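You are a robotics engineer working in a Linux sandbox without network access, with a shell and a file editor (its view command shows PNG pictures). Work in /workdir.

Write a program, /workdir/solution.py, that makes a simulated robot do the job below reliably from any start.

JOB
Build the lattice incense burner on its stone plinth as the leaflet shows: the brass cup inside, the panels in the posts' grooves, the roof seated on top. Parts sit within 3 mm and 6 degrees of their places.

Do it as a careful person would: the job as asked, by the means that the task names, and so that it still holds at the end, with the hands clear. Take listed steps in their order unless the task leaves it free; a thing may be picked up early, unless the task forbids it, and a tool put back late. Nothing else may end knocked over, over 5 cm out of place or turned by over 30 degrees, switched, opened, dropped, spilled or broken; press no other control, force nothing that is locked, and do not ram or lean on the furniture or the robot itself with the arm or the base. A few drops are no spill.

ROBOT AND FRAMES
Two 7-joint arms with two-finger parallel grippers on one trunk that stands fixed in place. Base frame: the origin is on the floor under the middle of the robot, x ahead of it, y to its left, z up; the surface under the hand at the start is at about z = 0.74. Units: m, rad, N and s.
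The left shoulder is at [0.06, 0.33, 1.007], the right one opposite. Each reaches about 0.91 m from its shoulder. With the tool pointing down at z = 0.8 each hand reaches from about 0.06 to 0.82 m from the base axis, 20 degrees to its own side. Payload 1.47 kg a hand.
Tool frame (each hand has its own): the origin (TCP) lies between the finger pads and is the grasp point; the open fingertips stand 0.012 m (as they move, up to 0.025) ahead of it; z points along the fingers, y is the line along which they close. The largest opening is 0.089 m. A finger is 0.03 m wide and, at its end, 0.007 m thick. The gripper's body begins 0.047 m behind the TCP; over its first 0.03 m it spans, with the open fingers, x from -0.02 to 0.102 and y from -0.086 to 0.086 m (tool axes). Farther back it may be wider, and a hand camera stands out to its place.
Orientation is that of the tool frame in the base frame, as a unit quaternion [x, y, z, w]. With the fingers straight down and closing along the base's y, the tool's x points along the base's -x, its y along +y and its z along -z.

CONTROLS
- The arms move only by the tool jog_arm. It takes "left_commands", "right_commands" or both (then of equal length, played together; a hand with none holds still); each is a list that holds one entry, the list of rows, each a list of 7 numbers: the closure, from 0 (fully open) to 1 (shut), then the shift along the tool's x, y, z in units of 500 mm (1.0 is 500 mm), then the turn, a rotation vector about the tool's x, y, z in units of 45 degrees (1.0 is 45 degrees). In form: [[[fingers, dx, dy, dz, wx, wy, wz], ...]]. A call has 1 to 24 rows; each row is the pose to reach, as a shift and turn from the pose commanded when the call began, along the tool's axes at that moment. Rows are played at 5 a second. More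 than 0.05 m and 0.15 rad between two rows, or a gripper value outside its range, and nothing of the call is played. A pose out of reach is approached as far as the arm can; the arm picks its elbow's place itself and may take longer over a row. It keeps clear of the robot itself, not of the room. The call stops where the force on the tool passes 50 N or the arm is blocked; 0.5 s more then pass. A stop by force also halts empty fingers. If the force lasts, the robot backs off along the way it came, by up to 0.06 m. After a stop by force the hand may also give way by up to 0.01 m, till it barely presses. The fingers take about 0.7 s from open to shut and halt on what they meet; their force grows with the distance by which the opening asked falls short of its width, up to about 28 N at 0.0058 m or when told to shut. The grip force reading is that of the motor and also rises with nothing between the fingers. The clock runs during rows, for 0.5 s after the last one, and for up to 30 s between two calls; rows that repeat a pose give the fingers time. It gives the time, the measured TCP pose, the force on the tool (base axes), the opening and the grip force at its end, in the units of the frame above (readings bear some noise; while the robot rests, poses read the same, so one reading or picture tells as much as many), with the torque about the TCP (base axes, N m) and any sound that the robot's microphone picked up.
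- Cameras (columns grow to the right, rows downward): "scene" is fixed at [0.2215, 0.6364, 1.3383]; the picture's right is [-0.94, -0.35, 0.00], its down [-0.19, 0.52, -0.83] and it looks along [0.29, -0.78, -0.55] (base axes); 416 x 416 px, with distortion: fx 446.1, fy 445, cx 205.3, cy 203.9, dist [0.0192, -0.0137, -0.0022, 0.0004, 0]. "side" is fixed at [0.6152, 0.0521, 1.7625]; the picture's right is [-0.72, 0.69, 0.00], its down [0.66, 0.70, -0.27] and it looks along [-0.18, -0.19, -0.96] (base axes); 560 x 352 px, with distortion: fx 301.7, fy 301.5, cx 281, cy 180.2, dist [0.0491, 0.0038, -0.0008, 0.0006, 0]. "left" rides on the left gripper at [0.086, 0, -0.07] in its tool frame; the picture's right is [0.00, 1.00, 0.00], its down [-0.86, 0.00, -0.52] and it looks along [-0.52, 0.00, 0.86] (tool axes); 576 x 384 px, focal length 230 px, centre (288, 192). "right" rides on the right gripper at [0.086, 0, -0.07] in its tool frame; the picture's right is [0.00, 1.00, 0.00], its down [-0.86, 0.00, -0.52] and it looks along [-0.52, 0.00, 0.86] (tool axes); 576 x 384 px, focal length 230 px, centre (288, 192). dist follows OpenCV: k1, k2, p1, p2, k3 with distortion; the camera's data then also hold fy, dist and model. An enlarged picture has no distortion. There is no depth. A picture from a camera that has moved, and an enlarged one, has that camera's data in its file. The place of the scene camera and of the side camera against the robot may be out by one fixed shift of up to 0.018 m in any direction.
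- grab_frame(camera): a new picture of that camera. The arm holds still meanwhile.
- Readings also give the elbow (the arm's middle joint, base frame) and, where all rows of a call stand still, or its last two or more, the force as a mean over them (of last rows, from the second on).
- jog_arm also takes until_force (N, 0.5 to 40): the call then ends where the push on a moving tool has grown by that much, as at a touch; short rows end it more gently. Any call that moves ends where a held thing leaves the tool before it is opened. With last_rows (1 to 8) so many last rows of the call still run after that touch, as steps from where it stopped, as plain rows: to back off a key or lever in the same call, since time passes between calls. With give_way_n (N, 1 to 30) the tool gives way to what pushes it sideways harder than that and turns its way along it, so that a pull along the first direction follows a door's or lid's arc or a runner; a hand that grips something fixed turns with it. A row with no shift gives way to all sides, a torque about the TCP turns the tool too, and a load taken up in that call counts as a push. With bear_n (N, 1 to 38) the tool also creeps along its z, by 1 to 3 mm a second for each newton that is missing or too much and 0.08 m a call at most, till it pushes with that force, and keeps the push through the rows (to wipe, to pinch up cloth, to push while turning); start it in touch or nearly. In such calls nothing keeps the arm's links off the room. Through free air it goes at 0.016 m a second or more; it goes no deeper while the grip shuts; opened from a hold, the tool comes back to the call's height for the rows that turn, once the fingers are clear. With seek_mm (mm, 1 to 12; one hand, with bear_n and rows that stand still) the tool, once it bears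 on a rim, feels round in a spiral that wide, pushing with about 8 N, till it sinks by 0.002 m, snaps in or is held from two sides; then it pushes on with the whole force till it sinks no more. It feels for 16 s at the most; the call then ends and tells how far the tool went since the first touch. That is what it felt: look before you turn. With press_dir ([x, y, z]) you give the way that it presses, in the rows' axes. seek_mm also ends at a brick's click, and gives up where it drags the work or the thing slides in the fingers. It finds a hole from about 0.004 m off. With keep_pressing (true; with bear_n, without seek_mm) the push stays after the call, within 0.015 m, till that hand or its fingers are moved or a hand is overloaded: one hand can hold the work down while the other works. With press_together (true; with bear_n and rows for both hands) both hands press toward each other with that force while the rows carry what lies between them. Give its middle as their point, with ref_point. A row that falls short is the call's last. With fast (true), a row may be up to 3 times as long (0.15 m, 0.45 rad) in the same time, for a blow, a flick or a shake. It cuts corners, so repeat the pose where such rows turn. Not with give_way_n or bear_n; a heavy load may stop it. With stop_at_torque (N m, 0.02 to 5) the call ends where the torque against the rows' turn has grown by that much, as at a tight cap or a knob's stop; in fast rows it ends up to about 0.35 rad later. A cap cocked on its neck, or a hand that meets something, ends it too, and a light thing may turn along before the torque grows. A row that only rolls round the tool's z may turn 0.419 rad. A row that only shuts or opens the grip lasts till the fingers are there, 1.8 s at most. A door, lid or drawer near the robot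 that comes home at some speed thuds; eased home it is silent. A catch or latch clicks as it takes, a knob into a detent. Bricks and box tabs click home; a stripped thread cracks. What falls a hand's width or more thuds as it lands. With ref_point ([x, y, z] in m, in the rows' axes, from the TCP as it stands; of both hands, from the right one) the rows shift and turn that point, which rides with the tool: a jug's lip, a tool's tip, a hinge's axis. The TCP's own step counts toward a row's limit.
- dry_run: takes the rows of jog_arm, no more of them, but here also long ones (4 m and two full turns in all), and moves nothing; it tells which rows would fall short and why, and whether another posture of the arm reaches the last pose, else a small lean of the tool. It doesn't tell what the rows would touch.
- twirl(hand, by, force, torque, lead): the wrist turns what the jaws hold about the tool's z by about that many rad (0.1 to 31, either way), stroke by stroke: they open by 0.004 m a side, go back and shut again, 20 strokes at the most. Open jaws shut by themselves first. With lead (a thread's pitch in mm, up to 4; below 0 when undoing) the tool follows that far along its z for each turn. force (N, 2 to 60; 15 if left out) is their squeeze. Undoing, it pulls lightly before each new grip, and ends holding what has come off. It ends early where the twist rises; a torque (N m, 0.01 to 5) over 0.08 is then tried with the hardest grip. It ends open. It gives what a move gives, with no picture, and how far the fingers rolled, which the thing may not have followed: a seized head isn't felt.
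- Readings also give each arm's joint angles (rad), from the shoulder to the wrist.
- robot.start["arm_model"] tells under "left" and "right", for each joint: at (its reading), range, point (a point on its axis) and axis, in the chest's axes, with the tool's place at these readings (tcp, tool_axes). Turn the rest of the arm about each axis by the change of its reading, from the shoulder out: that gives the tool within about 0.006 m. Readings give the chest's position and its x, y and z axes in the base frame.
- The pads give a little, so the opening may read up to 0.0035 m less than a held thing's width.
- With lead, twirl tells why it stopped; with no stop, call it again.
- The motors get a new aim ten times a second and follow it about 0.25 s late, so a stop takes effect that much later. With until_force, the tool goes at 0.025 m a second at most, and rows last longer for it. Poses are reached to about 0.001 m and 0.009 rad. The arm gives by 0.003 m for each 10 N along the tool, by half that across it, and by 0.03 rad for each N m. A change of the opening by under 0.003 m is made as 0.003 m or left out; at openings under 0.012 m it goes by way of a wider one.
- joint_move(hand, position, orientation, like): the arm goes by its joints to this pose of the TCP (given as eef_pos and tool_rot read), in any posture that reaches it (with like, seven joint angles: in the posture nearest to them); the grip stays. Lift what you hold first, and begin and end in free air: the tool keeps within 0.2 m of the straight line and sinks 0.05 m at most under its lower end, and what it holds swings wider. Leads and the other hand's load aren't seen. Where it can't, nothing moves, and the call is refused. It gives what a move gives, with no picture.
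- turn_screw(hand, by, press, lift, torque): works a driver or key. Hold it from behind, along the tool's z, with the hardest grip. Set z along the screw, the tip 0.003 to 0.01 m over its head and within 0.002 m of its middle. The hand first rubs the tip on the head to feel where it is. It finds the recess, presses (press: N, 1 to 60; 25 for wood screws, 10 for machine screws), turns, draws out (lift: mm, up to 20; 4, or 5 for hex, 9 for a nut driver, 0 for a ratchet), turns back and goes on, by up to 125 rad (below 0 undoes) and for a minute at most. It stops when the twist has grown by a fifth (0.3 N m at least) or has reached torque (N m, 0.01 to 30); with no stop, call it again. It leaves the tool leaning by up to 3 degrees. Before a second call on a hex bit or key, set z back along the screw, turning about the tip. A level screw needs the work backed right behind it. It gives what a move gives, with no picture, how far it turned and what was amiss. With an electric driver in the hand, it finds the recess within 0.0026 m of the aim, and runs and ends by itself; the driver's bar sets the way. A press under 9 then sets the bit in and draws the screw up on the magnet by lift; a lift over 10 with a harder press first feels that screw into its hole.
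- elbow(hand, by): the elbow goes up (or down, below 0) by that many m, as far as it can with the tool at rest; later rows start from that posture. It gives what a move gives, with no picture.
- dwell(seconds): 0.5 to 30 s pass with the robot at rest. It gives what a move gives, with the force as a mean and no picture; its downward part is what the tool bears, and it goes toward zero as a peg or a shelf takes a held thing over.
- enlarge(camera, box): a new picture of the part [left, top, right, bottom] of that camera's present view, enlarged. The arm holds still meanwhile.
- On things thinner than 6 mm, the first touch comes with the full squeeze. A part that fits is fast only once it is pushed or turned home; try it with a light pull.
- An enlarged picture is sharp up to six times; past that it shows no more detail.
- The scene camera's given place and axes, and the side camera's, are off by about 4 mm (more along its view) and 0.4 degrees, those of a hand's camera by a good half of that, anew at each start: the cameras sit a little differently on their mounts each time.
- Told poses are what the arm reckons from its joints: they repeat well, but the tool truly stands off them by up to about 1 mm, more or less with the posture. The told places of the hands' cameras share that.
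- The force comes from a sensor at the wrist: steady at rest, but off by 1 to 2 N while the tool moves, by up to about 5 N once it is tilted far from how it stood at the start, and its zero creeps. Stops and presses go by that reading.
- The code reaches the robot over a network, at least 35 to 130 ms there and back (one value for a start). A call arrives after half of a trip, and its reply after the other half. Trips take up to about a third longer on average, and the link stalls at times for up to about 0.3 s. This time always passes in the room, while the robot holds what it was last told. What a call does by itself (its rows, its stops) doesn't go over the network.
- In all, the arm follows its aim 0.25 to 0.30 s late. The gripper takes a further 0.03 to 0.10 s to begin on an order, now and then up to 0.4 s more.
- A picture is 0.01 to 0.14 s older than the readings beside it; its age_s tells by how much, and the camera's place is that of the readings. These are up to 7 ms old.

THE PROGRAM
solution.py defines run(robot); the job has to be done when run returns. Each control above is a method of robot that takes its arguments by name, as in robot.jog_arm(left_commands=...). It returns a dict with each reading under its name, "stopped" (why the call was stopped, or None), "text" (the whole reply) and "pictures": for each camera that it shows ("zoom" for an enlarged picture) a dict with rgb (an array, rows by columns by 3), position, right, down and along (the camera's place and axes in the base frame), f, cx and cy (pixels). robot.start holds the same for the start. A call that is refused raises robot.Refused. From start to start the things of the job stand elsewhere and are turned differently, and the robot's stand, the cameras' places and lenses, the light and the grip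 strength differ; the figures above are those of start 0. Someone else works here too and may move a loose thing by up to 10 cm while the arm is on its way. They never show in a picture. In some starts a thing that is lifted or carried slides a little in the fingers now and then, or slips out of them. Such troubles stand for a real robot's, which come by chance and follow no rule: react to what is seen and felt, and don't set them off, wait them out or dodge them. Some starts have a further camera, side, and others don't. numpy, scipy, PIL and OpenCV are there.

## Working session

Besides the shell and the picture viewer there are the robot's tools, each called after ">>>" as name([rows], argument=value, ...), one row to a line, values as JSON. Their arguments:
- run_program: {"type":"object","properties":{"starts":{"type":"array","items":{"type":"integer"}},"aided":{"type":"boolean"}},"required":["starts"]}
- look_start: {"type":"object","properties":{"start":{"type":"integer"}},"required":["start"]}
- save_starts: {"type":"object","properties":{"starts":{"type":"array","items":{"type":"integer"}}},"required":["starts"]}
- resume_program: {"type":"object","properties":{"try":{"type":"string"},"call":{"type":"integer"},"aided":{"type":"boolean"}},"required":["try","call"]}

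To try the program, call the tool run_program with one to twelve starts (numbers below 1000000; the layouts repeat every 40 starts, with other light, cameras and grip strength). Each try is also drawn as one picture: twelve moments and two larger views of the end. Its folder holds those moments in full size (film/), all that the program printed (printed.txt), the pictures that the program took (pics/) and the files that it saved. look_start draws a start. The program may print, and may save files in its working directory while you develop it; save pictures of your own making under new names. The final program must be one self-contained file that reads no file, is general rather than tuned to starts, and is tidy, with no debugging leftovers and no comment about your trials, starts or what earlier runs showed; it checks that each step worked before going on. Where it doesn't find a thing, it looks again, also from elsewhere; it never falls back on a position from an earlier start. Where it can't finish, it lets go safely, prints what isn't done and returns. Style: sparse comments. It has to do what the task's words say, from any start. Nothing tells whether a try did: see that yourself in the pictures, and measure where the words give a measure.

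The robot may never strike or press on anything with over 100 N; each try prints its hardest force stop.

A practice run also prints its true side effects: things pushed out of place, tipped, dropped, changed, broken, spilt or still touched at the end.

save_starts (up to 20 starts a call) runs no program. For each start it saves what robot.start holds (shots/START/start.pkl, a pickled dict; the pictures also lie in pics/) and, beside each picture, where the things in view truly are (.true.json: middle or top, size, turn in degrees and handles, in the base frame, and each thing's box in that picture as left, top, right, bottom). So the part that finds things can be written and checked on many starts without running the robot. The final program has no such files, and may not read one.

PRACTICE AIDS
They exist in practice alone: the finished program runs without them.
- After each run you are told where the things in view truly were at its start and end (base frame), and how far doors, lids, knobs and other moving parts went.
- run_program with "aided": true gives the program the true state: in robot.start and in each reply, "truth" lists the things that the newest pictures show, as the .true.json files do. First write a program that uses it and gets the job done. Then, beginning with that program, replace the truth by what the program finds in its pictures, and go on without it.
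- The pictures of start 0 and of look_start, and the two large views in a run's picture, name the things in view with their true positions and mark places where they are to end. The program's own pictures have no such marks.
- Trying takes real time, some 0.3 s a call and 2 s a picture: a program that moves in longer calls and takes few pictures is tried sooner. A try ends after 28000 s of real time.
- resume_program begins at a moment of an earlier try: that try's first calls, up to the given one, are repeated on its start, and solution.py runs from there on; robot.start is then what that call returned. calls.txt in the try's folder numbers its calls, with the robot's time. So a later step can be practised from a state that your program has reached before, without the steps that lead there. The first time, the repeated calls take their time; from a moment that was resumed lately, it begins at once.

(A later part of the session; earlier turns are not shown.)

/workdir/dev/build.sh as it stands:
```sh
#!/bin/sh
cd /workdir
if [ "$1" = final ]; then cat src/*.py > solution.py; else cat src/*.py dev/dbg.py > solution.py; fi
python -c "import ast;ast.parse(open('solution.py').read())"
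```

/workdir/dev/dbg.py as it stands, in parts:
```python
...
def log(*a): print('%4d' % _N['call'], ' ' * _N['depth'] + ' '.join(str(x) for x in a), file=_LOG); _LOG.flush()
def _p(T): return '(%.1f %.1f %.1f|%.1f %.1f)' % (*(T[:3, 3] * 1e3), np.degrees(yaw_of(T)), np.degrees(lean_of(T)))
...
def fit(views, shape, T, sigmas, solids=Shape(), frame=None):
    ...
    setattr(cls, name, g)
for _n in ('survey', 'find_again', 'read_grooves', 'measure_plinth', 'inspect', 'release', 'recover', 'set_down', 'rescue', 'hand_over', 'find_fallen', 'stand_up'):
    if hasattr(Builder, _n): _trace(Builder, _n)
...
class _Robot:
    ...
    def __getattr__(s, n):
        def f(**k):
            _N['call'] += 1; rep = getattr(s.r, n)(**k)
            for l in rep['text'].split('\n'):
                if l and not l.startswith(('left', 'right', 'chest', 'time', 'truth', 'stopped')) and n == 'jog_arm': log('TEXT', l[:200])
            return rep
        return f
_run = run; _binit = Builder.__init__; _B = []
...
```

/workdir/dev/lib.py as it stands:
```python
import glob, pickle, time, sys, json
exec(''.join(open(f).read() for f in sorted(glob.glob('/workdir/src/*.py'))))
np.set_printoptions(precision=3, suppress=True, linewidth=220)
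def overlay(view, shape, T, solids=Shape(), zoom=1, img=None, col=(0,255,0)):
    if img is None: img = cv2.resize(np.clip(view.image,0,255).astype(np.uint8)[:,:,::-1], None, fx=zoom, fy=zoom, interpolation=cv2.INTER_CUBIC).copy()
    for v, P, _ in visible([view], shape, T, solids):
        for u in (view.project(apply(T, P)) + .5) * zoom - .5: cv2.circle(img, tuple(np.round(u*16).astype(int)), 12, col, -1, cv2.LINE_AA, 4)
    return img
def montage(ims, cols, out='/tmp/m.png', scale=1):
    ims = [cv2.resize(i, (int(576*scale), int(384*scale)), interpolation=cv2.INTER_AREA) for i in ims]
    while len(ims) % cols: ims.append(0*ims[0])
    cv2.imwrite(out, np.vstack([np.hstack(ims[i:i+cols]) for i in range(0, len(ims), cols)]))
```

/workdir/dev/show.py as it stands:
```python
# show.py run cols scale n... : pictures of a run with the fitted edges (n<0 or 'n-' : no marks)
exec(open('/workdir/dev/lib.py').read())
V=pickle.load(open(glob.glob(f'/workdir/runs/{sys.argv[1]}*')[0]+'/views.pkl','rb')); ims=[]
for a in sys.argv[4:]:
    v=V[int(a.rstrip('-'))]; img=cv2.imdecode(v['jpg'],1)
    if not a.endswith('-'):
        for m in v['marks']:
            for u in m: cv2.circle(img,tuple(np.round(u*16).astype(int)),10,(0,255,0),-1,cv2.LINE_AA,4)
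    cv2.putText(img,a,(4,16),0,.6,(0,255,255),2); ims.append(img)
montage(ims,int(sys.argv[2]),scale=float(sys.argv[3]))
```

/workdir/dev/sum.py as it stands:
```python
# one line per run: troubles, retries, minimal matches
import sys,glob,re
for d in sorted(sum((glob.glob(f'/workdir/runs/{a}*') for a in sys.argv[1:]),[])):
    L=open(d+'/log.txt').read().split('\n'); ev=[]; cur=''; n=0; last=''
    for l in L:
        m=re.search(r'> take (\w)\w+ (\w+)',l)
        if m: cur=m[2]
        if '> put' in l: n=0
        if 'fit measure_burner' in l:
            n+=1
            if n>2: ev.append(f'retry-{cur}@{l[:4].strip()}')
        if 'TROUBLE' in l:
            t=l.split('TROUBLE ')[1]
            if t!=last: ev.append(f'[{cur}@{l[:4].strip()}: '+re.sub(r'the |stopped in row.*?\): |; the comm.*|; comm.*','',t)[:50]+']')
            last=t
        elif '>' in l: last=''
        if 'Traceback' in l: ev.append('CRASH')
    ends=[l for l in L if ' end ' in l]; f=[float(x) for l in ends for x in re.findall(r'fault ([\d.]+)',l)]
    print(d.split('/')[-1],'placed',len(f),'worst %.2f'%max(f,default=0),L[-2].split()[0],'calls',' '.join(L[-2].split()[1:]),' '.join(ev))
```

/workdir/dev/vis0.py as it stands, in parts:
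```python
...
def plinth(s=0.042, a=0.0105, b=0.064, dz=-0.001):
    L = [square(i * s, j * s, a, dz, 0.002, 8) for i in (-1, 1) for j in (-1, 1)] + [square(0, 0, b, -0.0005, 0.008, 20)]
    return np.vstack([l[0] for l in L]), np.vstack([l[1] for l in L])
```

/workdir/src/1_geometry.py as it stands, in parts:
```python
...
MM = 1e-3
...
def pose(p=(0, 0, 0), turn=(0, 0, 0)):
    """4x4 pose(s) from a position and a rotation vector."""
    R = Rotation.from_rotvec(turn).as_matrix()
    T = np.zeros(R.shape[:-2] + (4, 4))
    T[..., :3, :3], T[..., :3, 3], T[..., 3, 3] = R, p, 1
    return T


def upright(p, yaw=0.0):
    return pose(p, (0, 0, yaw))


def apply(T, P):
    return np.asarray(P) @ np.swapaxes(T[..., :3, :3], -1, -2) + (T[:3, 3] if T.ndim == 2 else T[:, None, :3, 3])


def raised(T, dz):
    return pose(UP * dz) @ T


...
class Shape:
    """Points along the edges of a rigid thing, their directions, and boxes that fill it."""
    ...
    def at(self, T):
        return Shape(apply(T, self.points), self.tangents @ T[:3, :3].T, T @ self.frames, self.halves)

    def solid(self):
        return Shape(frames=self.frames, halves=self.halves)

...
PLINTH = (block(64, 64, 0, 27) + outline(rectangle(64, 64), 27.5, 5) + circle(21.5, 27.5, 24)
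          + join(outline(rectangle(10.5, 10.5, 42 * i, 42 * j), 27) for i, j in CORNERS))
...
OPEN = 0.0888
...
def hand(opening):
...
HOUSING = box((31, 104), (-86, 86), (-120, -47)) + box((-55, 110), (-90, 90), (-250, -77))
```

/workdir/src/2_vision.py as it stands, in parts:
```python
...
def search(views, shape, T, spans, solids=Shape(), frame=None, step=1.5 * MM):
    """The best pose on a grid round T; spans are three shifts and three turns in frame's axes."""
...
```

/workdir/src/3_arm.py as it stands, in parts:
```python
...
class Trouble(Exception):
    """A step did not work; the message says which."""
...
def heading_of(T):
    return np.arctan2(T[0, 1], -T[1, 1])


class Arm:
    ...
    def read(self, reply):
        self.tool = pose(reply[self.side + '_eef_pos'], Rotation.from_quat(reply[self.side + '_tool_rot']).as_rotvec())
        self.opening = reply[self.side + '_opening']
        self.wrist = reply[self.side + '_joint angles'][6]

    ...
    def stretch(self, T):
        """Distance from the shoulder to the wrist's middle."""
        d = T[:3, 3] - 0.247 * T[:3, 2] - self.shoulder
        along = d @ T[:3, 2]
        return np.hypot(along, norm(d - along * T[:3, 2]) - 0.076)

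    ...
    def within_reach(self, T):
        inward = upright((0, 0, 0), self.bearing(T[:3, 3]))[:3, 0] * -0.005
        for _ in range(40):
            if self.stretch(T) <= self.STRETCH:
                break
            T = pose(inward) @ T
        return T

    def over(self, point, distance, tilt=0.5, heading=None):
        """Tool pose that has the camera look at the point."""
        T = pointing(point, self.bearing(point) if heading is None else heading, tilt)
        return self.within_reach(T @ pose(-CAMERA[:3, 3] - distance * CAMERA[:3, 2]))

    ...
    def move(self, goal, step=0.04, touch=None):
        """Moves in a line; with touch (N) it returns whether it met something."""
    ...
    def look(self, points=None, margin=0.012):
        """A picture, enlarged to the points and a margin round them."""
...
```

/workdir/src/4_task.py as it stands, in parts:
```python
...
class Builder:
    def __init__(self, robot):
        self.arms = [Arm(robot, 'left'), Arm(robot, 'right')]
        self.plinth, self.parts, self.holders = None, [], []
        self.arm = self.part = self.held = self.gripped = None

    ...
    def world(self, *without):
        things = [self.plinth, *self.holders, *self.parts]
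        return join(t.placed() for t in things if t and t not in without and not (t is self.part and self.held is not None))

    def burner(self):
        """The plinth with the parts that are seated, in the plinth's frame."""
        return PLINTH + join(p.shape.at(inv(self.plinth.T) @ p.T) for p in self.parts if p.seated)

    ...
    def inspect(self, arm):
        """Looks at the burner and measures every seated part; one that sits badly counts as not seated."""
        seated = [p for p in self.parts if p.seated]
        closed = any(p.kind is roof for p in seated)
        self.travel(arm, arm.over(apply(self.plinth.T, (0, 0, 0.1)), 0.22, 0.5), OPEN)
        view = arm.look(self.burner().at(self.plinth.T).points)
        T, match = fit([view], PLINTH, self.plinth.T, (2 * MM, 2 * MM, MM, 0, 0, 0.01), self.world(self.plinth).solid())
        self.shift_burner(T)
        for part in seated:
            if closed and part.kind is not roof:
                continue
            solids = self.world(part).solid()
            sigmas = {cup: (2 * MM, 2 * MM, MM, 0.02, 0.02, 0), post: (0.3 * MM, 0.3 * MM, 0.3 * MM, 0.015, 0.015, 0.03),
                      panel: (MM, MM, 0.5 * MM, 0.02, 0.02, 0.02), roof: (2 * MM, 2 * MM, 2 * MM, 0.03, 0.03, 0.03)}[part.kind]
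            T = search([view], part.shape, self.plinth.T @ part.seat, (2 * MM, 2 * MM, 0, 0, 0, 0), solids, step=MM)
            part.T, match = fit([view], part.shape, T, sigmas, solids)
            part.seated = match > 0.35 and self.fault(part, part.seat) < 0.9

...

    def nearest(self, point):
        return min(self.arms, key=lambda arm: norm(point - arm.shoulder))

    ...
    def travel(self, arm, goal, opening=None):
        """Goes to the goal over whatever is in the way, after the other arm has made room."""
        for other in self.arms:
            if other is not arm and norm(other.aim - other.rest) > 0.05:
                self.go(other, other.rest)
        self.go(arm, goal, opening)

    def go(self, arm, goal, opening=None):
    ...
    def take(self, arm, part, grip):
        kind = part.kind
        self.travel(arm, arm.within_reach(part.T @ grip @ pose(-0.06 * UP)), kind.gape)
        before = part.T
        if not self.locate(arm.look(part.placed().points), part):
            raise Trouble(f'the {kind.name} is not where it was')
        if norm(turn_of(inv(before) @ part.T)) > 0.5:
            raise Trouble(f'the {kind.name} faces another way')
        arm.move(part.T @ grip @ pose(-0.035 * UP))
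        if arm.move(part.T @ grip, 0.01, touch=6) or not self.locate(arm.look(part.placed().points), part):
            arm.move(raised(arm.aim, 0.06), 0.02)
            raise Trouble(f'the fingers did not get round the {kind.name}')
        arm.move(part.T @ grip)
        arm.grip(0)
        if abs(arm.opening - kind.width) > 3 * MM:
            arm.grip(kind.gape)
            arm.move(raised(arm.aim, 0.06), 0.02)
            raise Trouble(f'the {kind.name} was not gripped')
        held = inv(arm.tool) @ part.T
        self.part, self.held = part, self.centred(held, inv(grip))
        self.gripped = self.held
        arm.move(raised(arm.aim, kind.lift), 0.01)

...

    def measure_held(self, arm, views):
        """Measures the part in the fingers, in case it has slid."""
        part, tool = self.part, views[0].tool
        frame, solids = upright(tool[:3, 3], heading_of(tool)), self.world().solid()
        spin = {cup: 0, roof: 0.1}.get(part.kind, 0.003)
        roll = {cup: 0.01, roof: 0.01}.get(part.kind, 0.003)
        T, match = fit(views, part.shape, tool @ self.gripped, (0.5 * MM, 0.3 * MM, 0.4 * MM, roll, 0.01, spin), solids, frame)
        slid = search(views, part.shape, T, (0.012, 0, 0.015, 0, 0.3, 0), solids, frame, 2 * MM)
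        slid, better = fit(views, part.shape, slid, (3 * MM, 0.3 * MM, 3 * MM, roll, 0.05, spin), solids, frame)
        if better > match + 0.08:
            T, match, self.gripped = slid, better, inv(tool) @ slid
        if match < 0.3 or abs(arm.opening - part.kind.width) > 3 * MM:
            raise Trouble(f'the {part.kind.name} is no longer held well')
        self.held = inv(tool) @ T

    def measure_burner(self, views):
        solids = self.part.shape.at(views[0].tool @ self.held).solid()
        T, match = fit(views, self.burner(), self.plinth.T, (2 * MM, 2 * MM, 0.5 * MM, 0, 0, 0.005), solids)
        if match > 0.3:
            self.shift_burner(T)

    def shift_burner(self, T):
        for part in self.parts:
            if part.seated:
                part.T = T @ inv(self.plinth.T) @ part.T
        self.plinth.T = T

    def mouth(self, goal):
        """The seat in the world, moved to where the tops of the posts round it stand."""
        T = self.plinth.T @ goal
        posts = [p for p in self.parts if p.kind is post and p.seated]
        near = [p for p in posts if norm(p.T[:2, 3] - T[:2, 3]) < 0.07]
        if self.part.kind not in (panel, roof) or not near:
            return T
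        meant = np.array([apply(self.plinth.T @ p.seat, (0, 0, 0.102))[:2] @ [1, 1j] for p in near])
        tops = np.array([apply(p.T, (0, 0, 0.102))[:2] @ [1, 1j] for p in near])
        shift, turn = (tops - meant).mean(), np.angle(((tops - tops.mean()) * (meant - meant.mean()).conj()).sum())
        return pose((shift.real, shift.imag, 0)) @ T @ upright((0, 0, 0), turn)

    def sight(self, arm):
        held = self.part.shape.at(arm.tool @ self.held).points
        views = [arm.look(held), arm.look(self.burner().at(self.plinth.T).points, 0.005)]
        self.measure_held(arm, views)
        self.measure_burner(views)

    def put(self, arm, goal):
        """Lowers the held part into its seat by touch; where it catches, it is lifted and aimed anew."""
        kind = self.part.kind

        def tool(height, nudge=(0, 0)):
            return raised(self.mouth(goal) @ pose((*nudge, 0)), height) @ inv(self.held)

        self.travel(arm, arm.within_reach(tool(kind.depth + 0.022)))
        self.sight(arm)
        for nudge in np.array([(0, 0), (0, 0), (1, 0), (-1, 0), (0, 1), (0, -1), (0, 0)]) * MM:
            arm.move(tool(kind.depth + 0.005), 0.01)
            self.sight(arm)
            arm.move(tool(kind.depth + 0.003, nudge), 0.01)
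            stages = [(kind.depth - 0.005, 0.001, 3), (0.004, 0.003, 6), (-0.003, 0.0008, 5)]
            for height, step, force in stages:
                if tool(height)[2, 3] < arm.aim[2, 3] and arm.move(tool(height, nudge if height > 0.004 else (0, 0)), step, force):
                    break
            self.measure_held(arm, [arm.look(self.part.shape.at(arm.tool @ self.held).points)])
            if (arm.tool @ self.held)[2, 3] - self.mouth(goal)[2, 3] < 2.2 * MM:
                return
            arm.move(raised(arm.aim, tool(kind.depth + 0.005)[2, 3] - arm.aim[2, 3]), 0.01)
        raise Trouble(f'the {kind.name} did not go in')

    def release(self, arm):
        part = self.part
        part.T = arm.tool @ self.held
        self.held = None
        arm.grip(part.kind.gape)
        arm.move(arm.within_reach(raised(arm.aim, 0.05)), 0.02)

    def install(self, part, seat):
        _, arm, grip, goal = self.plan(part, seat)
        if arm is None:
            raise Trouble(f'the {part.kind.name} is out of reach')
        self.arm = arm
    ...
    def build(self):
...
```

```bash
cd /workdir && python dev/sum.py 015; grep -n '> take\|> put' runs/015_start26/log.txt | cut -c1-120 | tail -6; tail -42 runs/015_start26/log.txt | grep -v ' end ' | cut -c1-170
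```

```text
015_start0 placed 8 worst 0.67 327 calls cpu 25 retry-post@112 retry-panel@286 retry-panel@293 retry-panel@300 retry-panel@307 retry-panel@314 retry-panel@321 [panel@326: panel did not go in] [panel@327: panel did not go in]
015_start26 placed 5 worst 0.74 216 calls cpu 19 retry-panel@194 retry-panel@202 retry-panel@210 [panel@215: left arm fell short] [panel@216: left arm fell short]
015_start8 placed 10 worst 0.70 314 calls cpu 24 retry-post@84
105: 116 > take left post (749.9 207.2 744.7|-90.0 0.0) tilt 0.10 twist -1.39 stretch 0.626
115: 125 > put (647.7 -32.3 749.6|0.1 0.0) twist 0.55 stretch 0.601
135: 143 > take left post (750.2 337.3 744.9|-90.2 0.0) tilt 0.10 twist -0.01 stretch 0.594
145: 152 > put (647.5 51.6 749.5|-89.8 0.0) twist 0.45 stretch 0.560
165: 169 > take left panel (616.3 -156.1 747.8|178.2 0.0) tilt 0.52 twist 0.69 stretch 0.578
169: 178 > put (732.0 9.9 767.6|90.1 0.0) twist -1.12 stretch 0.638
 186  fit measure_burner ? pic [60, 61] q 0.83 (689.6 9.9 739.7|0.0 0.0) d [-0.04  0.12  0.03  0.   -0.    0.13]
 188  move left {'until_force': 3} to (731.5 19.7 938.9|-89.5 153.2) err [ 0.45 -0.13 -0.18] 1 mrad open 4.7 
 189  move left {'until_force': 6} to (731.5 19.7 863.9|-89.5 153.2) err [ 1.25 -0.63 68.22] 7 mrad open 4.7 stopped in row 6 (left hand): TOUCH
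 190  fit measure_held PANEL pic [62] q 0.49 (733.4 9.2 839.6|90.2 0.5) d [ 0.01 -0.04 -0.04 -0.06  0.69 -1.7 ]
 190  fit measure_held PANEL pic [62] q 0.63 (733.6 14.3 835.4|90.3 1.8) d [  1.32   0.08   3.55   0.76 -13.43   0.72]
 194  fit measure_held PANEL pic [63, 64] q 0.42 (731.1 9.0 857.1|90.2 0.3) d [ 0.12  0.09 -0.04  0.14 -4.97 -0.78]
 194  fit measure_held PANEL pic [63, 64] q 0.79 (731.2 -8.1 865.4|90.1 5.4) d [ 0.63 -0.01  1.53  0.07 -9.11 -1.25]
 194  fit measure_burner ? pic [63, 64] q 0.84 (689.5 9.8 739.7|0.0 0.0) d [-0.08 -0.05 -0.05  0.   -0.    0.09]
 196  move left {'until_force': 3} to (731.3 26.6 936.6|-89.3 157.1) err [0.2  1.02 0.11] 7 mrad open 4.7 
 197  move left {'until_force': 6} to (731.3 26.6 861.6|-89.3 157.1) err [ 0.4   0.02 70.01] 5 mrad open 4.7 stopped in row 5 (left hand): TOUCH
 198  fit measure_held PANEL pic [65] q 0.28 (731.6 9.0 841.7|90.2 0.3) d [ 0.15  0.02 -0.01 -0.05 -2.27 -0.94]
 198  fit measure_held PANEL pic [65] q 0.52 (731.5 14.3 830.8|90.2 1.2) d [  0.86  -0.04   2.73  -0.13 -17.26  -0.15]
 202  fit measure_held PANEL pic [66, 67] q 0.32 (731.1 9.0 856.7|90.7 0.2) d [ 0.46 -0.07  0.04 -0.29 -3.22 -0.51]
 202  fit measure_held PANEL pic [66, 67] q 0.49 (731.2 13.5 866.3|90.7 1.3) d [ -0.09   0.03   0.58   0.99 -14.62   0.18]
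 202  fit measure_burner ? pic [66, 67] q 0.83 (689.6 9.8 739.7|0.0 0.0) d [ 0.03 -0.03  0.02  0.   -0.    0.11]
 204  move left {'until_force': 3} to (731.4 23.0 937.2|-89.2 154.6) err [ 0.12  0.36 -0.02] 5 mrad open 4.7 
 205  move left {'until_force': 6} to (731.4 22.0 862.2|-89.2 154.6) err [ 0.91  0.86 69.68] 9 mrad open 4.7 stopped in row 6 (left hand): TOUCH
 206  fit measure_held PANEL pic [68] q 0.06 (733.1 10.3 841.1|90.7 0.5) d [-0.11 -0.05  0.13 -0.09 -1.03 -0.35]
 206  fit measure_held PANEL pic [68] q 0.71 (733.5 -8.9 851.7|90.7 5.8) d [-0.09 -0.01 -0.51  0.03  3.72 -0.4 ]
 210  fit measure_held PANEL pic [69, 70] q 0.29 (731.9 9.1 856.4|90.3 0.0) d [ 0.11 -0.01 -0.07  0.14 -0.9  -0.77]
 210  fit measure_held PANEL pic [69, 70] q 0.67 (732.4 -7.0 872.1|90.3 5.7) d [ 0.14  0.33 -0.15 -0.34 -6.27 -0.47]
 210  fit measure_burner ? pic [69, 70] q 0.84 (689.8 9.9 739.6|0.1 0.0) d [ 0.21  0.06 -0.05  0.   -0.    0.27]
 211  move left {} to (731.0 41.2 925.2|-89.1 166.3) err [-1.7  -2.59  7.44] 18 mrad open 4.7 
 212  move left {'until_force': 3} to (731.0 41.2 917.2|-89.1 166.3) err [-1.9  -2.89 15.74] 19 mrad open 4.7 stopped in row 4 (left hand): TOUCH
 213  fit measure_held PANEL pic [71] q 0.00 (730.6 5.2 862.5|90.0 0.9) d [-0.47  0.12  0.04 -0.13  4.53 -0.39]
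 213  fit measure_held PANEL pic [71] q 0.64 (730.7 -7.4 874.5|89.9 5.5) d [  0.86   0.06   1.4   -0.06 -15.37  -0.72]
 214  move left {} to (729.1 38.3 918.8|-89.7 165.4) err [ 0.5 -0.7 13.3] 17 mrad open 4.7 
 215  move left {} to (730.6 49.3 918.8|-89.1 170.9) err [-1.91 -9.08 12.  ] 59 mrad open 4.7 
 215  ! TROUBLE the left arm fell short
 215 > recover 
 216  ! TROUBLE the left arm fell short
 216 cpu 19
```

```bash
cd /workdir && tac runs/015_start0/log.txt | sed '/> take/q' | tac | grep -v ' end ' | cut -c1-170 | head -40; grep 'fit inspect' runs/015_start0/log.txt | tail -9 | cut -c1-150
```

```text
 259 > take right panel (506.1 -257.1 746.9|145.1 0.0) tilt 0.10 twist -0.77 stretch 0.363
 262  fit locate PANEL pic [83] q 0.94 (509.0 -257.3 745.9|144.3 0.1) d [  0.42   0.03  -1.03  -0.03   1.66 -14.01]
 264  move right {'until_force': 6} to (508.9 -257.3 823.3|-35.7 174.2) err [-0.14 -0.53  0.19] 6 mrad open 24.5 
 265  fit locate PANEL pic [84] q 0.85 (509.0 -257.6 745.8|144.2 0.1) d [-0.14  0.18 -0.1  -0.53  0.73 -1.77]
 268 > put (539.4 2.7 768.6|180.0 0.0) twist -0.61 stretch 0.513
 271  move right {'until_force': 8} to (539.3 2.3 952.3|-0.1 174.0) err [ 0.58  0.   -0.44] 5 mrad open 4.8 
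 273  fit measure_held PANEL pic [85, 86] q 0.65 (542.1 2.4 874.4|179.5 0.7) d [  0.87  -0.03  -0.18   0.25 -14.     0.56]
 273  fit measure_held PANEL pic [85, 86] q 0.54 (523.1 2.9 860.0|179.7 8.6) d [ -0.73   0.15   0.02   2.36 -22.35   3.21]
 273  fit measure_burner ? pic [85, 86] q 0.74 (539.7 -39.3 740.4|-0.0 0.0) d [ 0.35 -0.03 -0.17 -0.    0.   -0.36]
 276  fit measure_held PANEL pic [87, 88] q 0.52 (539.2 2.5 857.1|179.5 0.5) d [ 0.24 -0.06 -0.2  -0.2   0.74  0.47]
 276  fit measure_held PANEL pic [87, 88] q 0.49 (521.6 3.0 841.4|179.8 6.4) d [ -2.06   0.15  -0.94   2.85 -35.58   4.06]
 276  fit measure_burner ? pic [87, 88] q 0.74 (539.7 -39.3 740.3|-0.0 0.0) d [-0.01  0.05 -0.14 -0.    0.   -0.04]
 278  move right {'until_force': 3} to (539.4 2.4 925.2|-0.2 174.0) err [ 0.47 -0.18  0.38] 4 mrad open 4.8 
 280  move right {'until_force': 6} to (539.4 2.4 850.2|-0.2 174.0) err [ 0.47 -0.18  2.68] 5 mrad open 4.8 
 281  move right {'until_force': 5} to (539.4 2.4 843.2|-0.2 174.0) err [1.37 0.12 8.88] 4 mrad open 4.8 stopped in row 5 (right hand): TOUCH
 282  fit measure_held PANEL pic [89] q 0.48 (539.8 2.8 774.9|179.4 0.5) d [-0.28  0.18  0.26 -0.04  8.07 -0.92]
 282  fit measure_held PANEL pic [89] q 0.84 (549.0 2.7 772.6|179.3 3.5) d [-2.29  0.03 -2.3   0.02 21.58 -0.95]
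 286  fit measure_held PANEL pic [90, 91] q 0.59 (538.8 2.1 857.5|179.9 0.3) d [-0.32 -0.16 -0.2  -1.01 -0.03  0.41]
 286  fit measure_held PANEL pic [90, 91] q 0.56 (512.6 2.5 846.6|-179.9 11.4) d [-0.2   0.03 -0.6   4.93 -6.57  3.65]
 286  fit measure_burner ? pic [90, 91] q 0.74 (539.8 -39.3 740.4|0.0 0.0) d [ 0.07 -0.02  0.06 -0.    0.    0.77]
 288  move right {'until_force': 3} to (536.8 2.3 927.7|-0.0 177.6) err [-0.06  0.45  6.7 ] 6 mrad open 4.8 stopped in row 6 (right hand): TOUCH
 289  fit measure_held PANEL pic [92] q 0.75 (540.9 2.5 854.7|179.9 0.5) d [ 0.16 -0.12  0.28  0.25 -6.1   0.4 ]
 289  fit measure_held PANEL pic [92] q 0.80 (545.0 2.4 856.9|180.0 11.7) d [ 0.48 -0.19 -0.25  0.73 10.8   1.78]
 293  fit measure_held PANEL pic [93, 94] q 0.71 (542.2 2.5 857.7|179.9 1.1) d [  0.58  -0.12   0.06   0.06 -20.28   0.27]
 293  fit measure_held PANEL pic [93, 94] q 0.53 (513.8 3.0 846.6|-179.8 11.5) d [  1.05   0.13   1.44   4.15 -10.38   4.34]
 293  fit measure_burner ? pic [93, 94] q 0.74 (539.9 -39.3 740.5|0.0 0.0) d [ 0.07  0.01  0.11 -0.    0.    0.11]
 295  move right {'until_force': 3} to (534.9 2.2 927.6|-0.0 178.8) err [ 0.67 -0.43  6.25] 7 mrad open 4.8 stopped in row 5 (right hand): TOUCH
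 296  fit measure_held PANEL pic [95] q 0.64 (537.2 2.6 853.5|179.8 1.2) d [-0.2  -0.08 -0.17  0.18 -0.66 -0.46]
 296  fit measure_held PANEL pic [95] q 0.66 (510.9 2.8 843.2|-179.9 12.7) d [-0.39  0.07 -0.3   3.1  -7.09  4.08]
 300  fit measure_held PANEL pic [96, 97] q 0.59 (539.2 2.2 857.6|179.4 0.0) d [-0.39 -0.13 -0.29  2.3   2.09  0.53]
 300  fit measure_held PANEL pic [96, 97] q 0.55 (513.8 2.5 847.7|179.6 12.4) d [ -0.24   0.01   0.2    2.04 -14.28   3.1 ]
 300  fit measure_burner ? pic [96, 97] q 0.74 (539.7 -39.3 740.5|0.0 0.0) d [-0.16  0.02  0.01 -0.    0.   -0.18]
 302  move right {'until_force': 3} to (537.7 2.2 927.9|-0.0 177.5) err [-0.04 -0.05  6.2 ] 4 mrad open 4.8 stopped in row 6 (right hand): TOUCH
 303  fit measure_held PANEL pic [98] q 0.77 (541.5 2.2 854.5|179.9 0.4) d [-0.02 -0.11  0.13  1.08 -5.39  0.53]
 303  fit measure_held PANEL pic [98] q 0.85 (531.7 2.0 850.2|179.9 4.5) d [-1.05 -0.19 -0.48 -0.53 -8.59  0.54]
 307  fit measure_held PANEL pic [99, 100] q 0.58 (539.7 3.2 858.5|179.4 0.4) d [ 0.06 -0.15  0.04  0.45 -3.96  0.39]
 307  fit measure_held PANEL pic [99, 100] q 0.52 (512.5 3.8 847.4|179.7 12.1) d [ 1.02  0.11  0.96  4.   -3.21  4.29]
 307  fit measure_burner ? pic [99, 100] q 0.74 (539.9 -39.1 740.4|0.0 0.0) d [ 0.22  0.13 -0.06 -0.    0.   -0.04]
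 309  move right {'until_force': 3} to (536.5 1.4 927.5|-0.0 177.8) err [ 0.38 -0.11  6.78] 9 mrad open 4.8 stopped in row 5 (right hand): TOUCH
 310  fit measure_held PANEL pic [101] q 0.66 (541.2 1.0 854.7|179.4 0.5) d [ 0.18 -0.1   0.23  0.05 -6.7   0.22]
 259  fit inspect PLINTH pic [82] q 0.78 (539.4 -39.3 740.6|-0.0 0.0) d [ 0.36 -0.02  0.73 -0.   -0.   -2.02]
 259  fit inspect CUP pic [82] q 0.81 (539.8 -38.7 762.9|-0.0 0.1) d [-0.56  0.57  0.35 -1.48 -0.56 -0.  ]
 259  fit inspect POST pic [82] q 0.57 (581.3 -80.4 750.5|90.5 0.2) d [-0.05  0.06 -0.06 -2.18 -3.2   8.65]
 259  fit inspect POST pic [82] q 0.67 (497.3 2.6 750.5|-89.6 0.2) d [ 0.09 -0.06 -0.08  2.51  2.07  7.94]
 259  fit inspect POST pic [82] q 0.51 (497.4 -81.3 750.5|-0.5 0.2) d [-0.01  0.02 -0.04 -3.11 -0.49 -7.93]
 259  fit inspect POST pic [82] q 0.73 (581.6 2.5 750.5|179.7 0.2) d [-0.18  0.13 -0.07 -3.34 -0.28 -5.76]
 259  fit inspect PANEL pic [82] q 0.79 (581.4 -41.3 768.7|89.8 0.0) d [-0.   -0.05  0.06 -0.67  0.02 -2.61]
 259  fit inspect PANEL pic [82] q 0.93 (496.3 -40.3 768.6|-90.0 0.2) d [ 0.   -0.08 -0.04 -3.8  -1.28  0.3 ]
 259  fit inspect PANEL pic [82] q 0.85 (540.4 -81.2 768.6|0.7 0.2) d [-0.    0.08  0.02 -2.27  3.07 13.14]
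```

```bash
cd /workdir && python dev/show.py 015_start0 2 1 87- 87 88- 89- && cp /tmp/m.png /tmp/m1.png && python dev/show.py 015_start26 2 1 60- 60 62- 63-
```

```text
(no output)
```

View /tmp/m1.png

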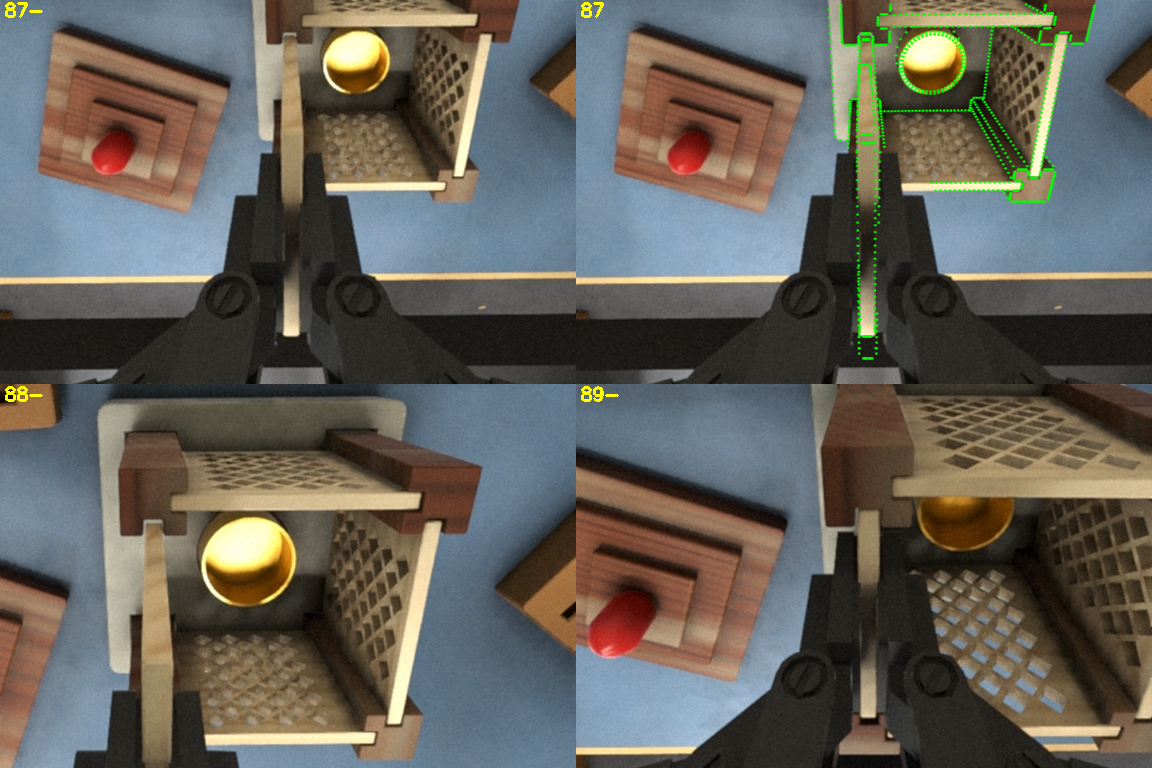

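View /tmp/m.png

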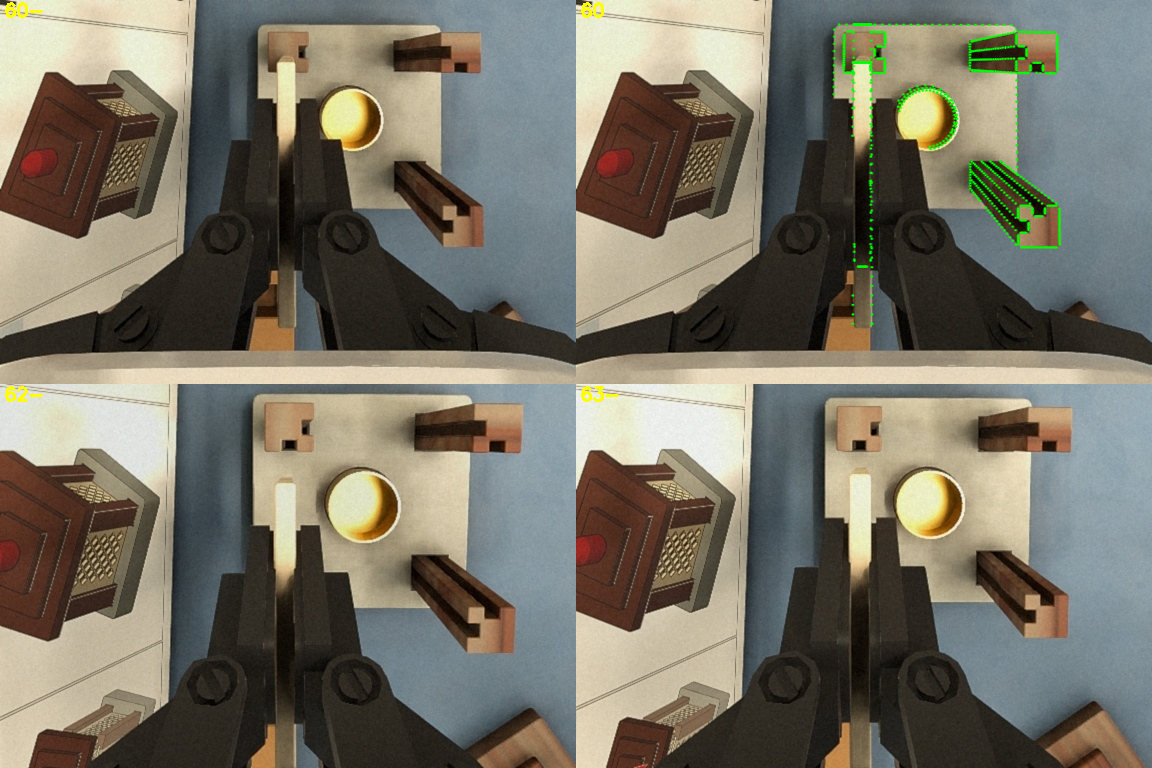

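```bash
cd /workdir
python - <<'EOF'
p='src/4_task.py'; s=open(p).read()
a=s.index("    def measure_held("); b=s.index("    def shift_burner(")
s=s[:a]+'''    def measure_held(self, arm, views):
        """Measures the part in the fingers, in case it has slid."""
        part, tool = self.part, views[0].tool
        frame, solids = upright(tool[:3, 3], heading_of(tool)), self.world().solid()
        spin = {cup: 0, roof: 0.1}.get(part.kind, 0.004)
        sigmas = (2 * MM, 0.4 * MM, 2 * MM, {cup: 0.01, roof: 0.01}.get(part.kind, 0.004), 0.03, spin)
        T, match = fit(views, part.shape, tool @ self.held, sigmas, solids, frame)
        slid = search(views, part.shape, T, (0.012, 0, 0.015, 0, 0.3, 0), solids, frame, 2 * MM)
        slid, better = fit(views, part.shape, slid, sigmas, solids, frame)
        if better > match + 0.08:
            T, match = slid, better
        if match < 0.3 or abs(arm.opening - part.kind.width) > 3 * MM:
            raise Trouble(f'the {part.kind.name} is no longer held well')
        self.held = inv(tool) @ T

    def fit_burner(self, views, span=0.0):
        solids = self.part.shape.at(self.arm.tool @ self.held).solid() if self.held is not None else Shape()
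        T = search(views, self.burner(), self.plinth.T, (span, span, span, 0, 0, 0), solids)
        T, match = fit(views, self.burner(), T, (2 * MM, 2 * MM, 0.5 * MM + span / 2, 0, 0, 0.005), solids)
        return T if match > 0.3 else None

    def side_views(self, arm, *subjects):
        """Pictures by the other hand, with its camera's place corrected so that the burner fits them."""
        other = self.other(arm)
        if norm(other.aim - self.lookout(other)) > 0.03:
            self.go(other, self.lookout(other), OPEN)
        views = [other.look(points) for points in (self.burner().at(self.plinth.T).points, *subjects)]
        for view in views:
            view.hand += (hand(arm.opening) + HOUSING).at(arm.tool)
        T = self.fit_burner(views[:1], 3 * MM)
        if T is None:
            return []
        for view in views:
            view.camera = self.plinth.T @ inv(T) @ view.camera
        return views

    def lookout(self, arm):
        """From where this hand watches the burner, slantwise to both of its sides."""
        top = apply(self.plinth.T, (0, 0, 0.13))
        for angle in np.radians(np.arange(42, 80, 3)):
            T = arm.over(top, 0.38, 1.5, -arm.sign * angle)
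            if arm.stretch(T) > 0.3:
                break
        return T

'''+s[b:]
a=s.index("    def sight("); b=s.index("    def release(")
s=s[:a]+'''    def sight(self, arm):
        held = self.part.shape.at(arm.tool @ self.held).points
        views = [arm.look(held), arm.look(self.burner().at(self.plinth.T).points, 0.005)]
        T = self.fit_burner(views)
        if T is not None:
            self.shift_burner(T)
        self.measure_held(arm, views[:1] + self.side_views(arm, held)[1:])

    def put(self, arm, goal):
        """Lowers the held part into its seat by touch; where it catches, it is lifted and aimed anew."""
        kind = self.part.kind

        def tool(height, nudge=(0, 0)):
            return raised(self.mouth(goal) @ pose((*nudge, 0)), height) @ inv(self.held)

        def height():
            return (arm.tool @ self.held)[2, 3] - self.mouth(goal)[2, 3]

        def lower(to, step, force):
            return height() > to and arm.move(raised(arm.aim, to - height()), step, force)

        self.travel(arm, arm.within_reach(tool(kind.depth + 0.022)))
        self.sight(arm)
        for nudge in np.array([(0, 0), (0, 0), (1, 0), (-1, 0), (0, 1), (0, -1), (0, 0)]) * MM:
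            arm.move(tool(kind.depth + 0.006), 0.01)
            self.sight(arm)
            arm.move(tool(kind.depth + 0.003, nudge), 0.01)
            lower(max(kind.depth - 0.008, -0.003), 0.001, 3)
            if height() < kind.depth - 0.003:
                lower(0.005, 0.003, 8)
                lower(-0.003, 0.001, 7)
                if height() > 1.5 * MM:
                    lower(-0.002, 0.001, 14)
            self.sight(arm)
            if height() < 2 * MM:
                return
            arm.move(raised(arm.aim, kind.depth + 0.006 - height()), 0.01)
        raise Trouble(f'the {kind.name} did not go in')

'''+s[b:]
s=s.replace("\n        self.gripped = self.held","").replace("self.held = self.gripped = None","self.held = None")
s=s.replace("""        for other in self.arms:
            if other is not arm and norm(other.aim - other.rest) > 0.05:
                self.go(other, other.rest)
""","""        other = self.other(arm)
        watching = self.plinth and norm(other.aim - self.lookout(other)) < 0.03
        if watching and arm.sign * (goal[1, 3] - self.plinth.T[1, 3]) > -0.06 and norm((goal - other.aim)[:3, 3]) > 0.2:
            pass
        elif norm(other.aim - other.rest) > 0.05:
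            self.go(other, other.rest)
""")
s=s.replace("""    def nearest(self, point):""","""    def other(self, arm):
        return self.arms[arm is self.arms[0]]

    def nearest(self, point):""")
s=s.replace("""        T, match = fit([view], PLINTH, self.plinth.T, (2 * MM, 2 * MM, MM, 0, 0, 0.01), self.world(self.plinth).solid())
        self.shift_burner(T)
""","""        T, match = fit([view], PLINTH, self.plinth.T, (2 * MM, 2 * MM, MM, 0, 0, 0.01), self.world(self.plinth).solid())
        self.shift_burner(T)
        views = [view] + self.side_views(arm)
""")
s=s.replace("""            T = search([view], part.shape, self.plinth.T @ part.seat, (2 * MM, 2 * MM, 0, 0, 0, 0), solids, step=MM)
            part.T, match = fit([view], part.shape, T, sigmas, solids)""","""            T = search(views, part.shape, self.plinth.T @ part.seat, (2 * MM, 2 * MM, 0, 0, 0, 0), solids, step=MM)
            part.T, match = fit(views, part.shape, T, sigmas, solids)""")
s=s.replace("self.travel(arm, arm.over(apply(self.plinth.T, (0, 0, 0.1)), 0.22, 0.5), OPEN)","self.travel(arm, arm.over(apply(self.plinth.T, (0, 0, 0.1)), 0.24, 0.5), OPEN)")
open(p,'w').write(s)
p='dev/dbg.py'; s=open(p).read()
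s=s.replace("            return rep\n","""            if rep.get('truth') and _B and _B[0].held is not None and n == 'enlarge' and k['camera'] == _B[0].arm.side and _sys._getframe(2).f_code.co_name == 'sight':
                b = _B[0]; T = b.arm.tool @ b.held; mid = apply(T, (0, 0, b.part.shape.points[:, 2].max() / 2 if b.part.kind is not roof else .0295))
                t = min(rep['truth'], key=lambda t: norm(t['centre'] - mid)); tag = (t['name'], tuple(t['centre']))
                if tag != _N.get('tag'): log('TRUTH', t['name'], 'minus believed', (t['centre'] - mid) * 1e3, 'yaw %.0f tilt %d' % (t['yaw'], t['tilt']), _p(T))
                _N['tag'] = tag
            return rep
""")
s=s.replace("for _n in ('survey',","for _n in ('sight', 'survey',")
open(p,'w').write(s)
p='dev/sum.py'; s=open(p).read()
s=s.replace("if 'fit measure_burner' in l:","if '> sight' in l:").replace("if n>2: ev","if n>3 and n%2==0: ev")
open(p,'w').write(s)
EOF
dev/build.sh
```

```text
(no output)
```

>>> run_program(starts=[0,26], aided=true)

```text
start 0: the program ran to its end; ended at 133 s after 90 calls; force stops 0; side effects: none; picture: runs/016_start0/film.png
truly, at the start (base frame, m): brass ash cup middle [0.465, -0.431, 0.752], turned 90.0 degrees; grooved post middle [0.603, 0.266, 0.797], turned -86.0 degrees; grooved post middle [0.607, 0.201, 0.797], turned 4.0 degrees; grooved post middle [0.611, 0.136, 0.797], turned -86.0 degrees; grooved post middle [0.615, 0.071, 0.797], turned -176.0 degrees; lattice panel middle [0.535, -0.221, 0.787], turned -35.0 degrees; lattice panel middle [0.509, -0.257, 0.787], turned -35.0 degrees; lattice panel middle [0.484, -0.293, 0.787], turned -35.0 degrees; lattice panel middle [0.459, -0.329, 0.787], turned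 -35.0 degrees; stepped roof middle [0.475, 0.125, 0.769], turned -111.0 degrees; panel holder middle [0.497, -0.275, 0.753], turned -125.0 degrees; stone plinth middle [0.54, -0.04, 0.754], turned -90.0 degrees; post holder middle [0.609, 0.169, 0.75], turned -86.0 degrees; leaflet middle [0.777, 0.039, 0.873], turned -88.0 degrees
truly, at the end (base frame, m): brass ash cup middle [0.54, -0.04, 0.774], turned 179.0 degrees; grooved post middle [0.603, 0.266, 0.797], turned -86.0 degrees; grooved post middle [0.607, 0.201, 0.797], turned 4.0 degrees; grooved post middle [0.611, 0.136, 0.797], turned -86.0 degrees; grooved post middle [0.615, 0.071, 0.797], turned -176.0 degrees; lattice panel middle [0.535, -0.221, 0.787], turned -35.0 degrees; lattice panel middle [0.509, -0.257, 0.787], turned -35.0 degrees; lattice panel middle [0.484, -0.293, 0.787], turned -35.0 degrees; lattice panel middle [0.459, -0.329, 0.787], turned -35.0 degrees; stepped roof middle [0.475, 0.125, 0.769], turned -111.0 degrees; swivel cover middle [0.5, 0.58, 0.746], turned -87.0 degrees; black thumb nut middle [0.41, 0.56, 0.752], turned -90.0 degrees; dark tier middle [0.6, 0.58, 0.751], turned -93.0 degrees; carousel disc middle [0.528, -0.841, 0.765], turned -70.0 degrees; leaflet middle [0.79, 0.78, 0.873], turned -90.0 degrees
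Not finished: the cup could not be seated

start 26: the program ran to its end; ended at 151 s after 119 calls; force stops 0; side effects: ib post1 is still touched; picture: runs/016_start26/film.png
truly, at the start (base frame, m): brass ash cup middle [0.572, -0.076, 0.752], turned 33.0 degrees; grooved post middle [0.75, 0.338, 0.797], turned -90.0 degrees; grooved post middle [0.75, 0.273, 0.797], turned 0.0 degrees; grooved post middle [0.75, 0.208, 0.797], turned -90.0 degrees; grooved post middle [0.75, 0.143, 0.797], turned -180.0 degrees; lattice panel middle [0.614, -0.156, 0.787], turned -2.0 degrees; lattice panel middle [0.612, -0.2, 0.787], turned -2.0 degrees; lattice panel middle [0.611, -0.244, 0.787], turned -2.0 degrees; lattice panel middle [0.609, -0.288, 0.787], turned -2.0 degrees; stepped roof middle [0.582, 0.238, 0.769], turned 126.0 degrees; panel holder middle [0.611, -0.222, 0.753], turned -92.0 degrees; post holder middle [0.75, 0.24, 0.75], turned -90.0 degrees; stone plinth middle [0.69, 0.01, 0.754], turned -90.0 degrees
truly, at the end (base frame, m): brass ash cup middle [0.691, 0.01, 0.774], turned 3.0 degrees; grooved post middle [0.75, 0.338, 0.797], turned -90.0 degrees; grooved post middle [0.721, 0.01, 0.924], turned 80.0 degrees; grooved post middle [0.75, 0.208, 0.797], turned -90.0 degrees; grooved post middle [0.732, 0.052, 0.801], turned -180.0 degrees; lattice panel middle [0.614, -0.156, 0.787], turned -2.0 degrees; lattice panel middle [0.612, -0.2, 0.787], turned -2.0 degrees; lattice panel middle [0.611, -0.244, 0.787], turned -2.0 degrees; lattice panel middle [0.609, -0.288, 0.787], turned -2.0 degrees; stepped roof middle [0.582, 0.238, 0.769], turned 126.0 degrees; stone plinth middle [0.69, 0.01, 0.754],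 turned -90.0 degrees; leaflet middle [0.903, -0.002, 0.873], turned -93.0 degrees; panel holder middle [0.611, -0.222, 0.753], turned -92.0 degrees; post holder middle [0.75, 0.24, 0.75], turned -90.0 degrees
Not finished: the left arm fell short
```

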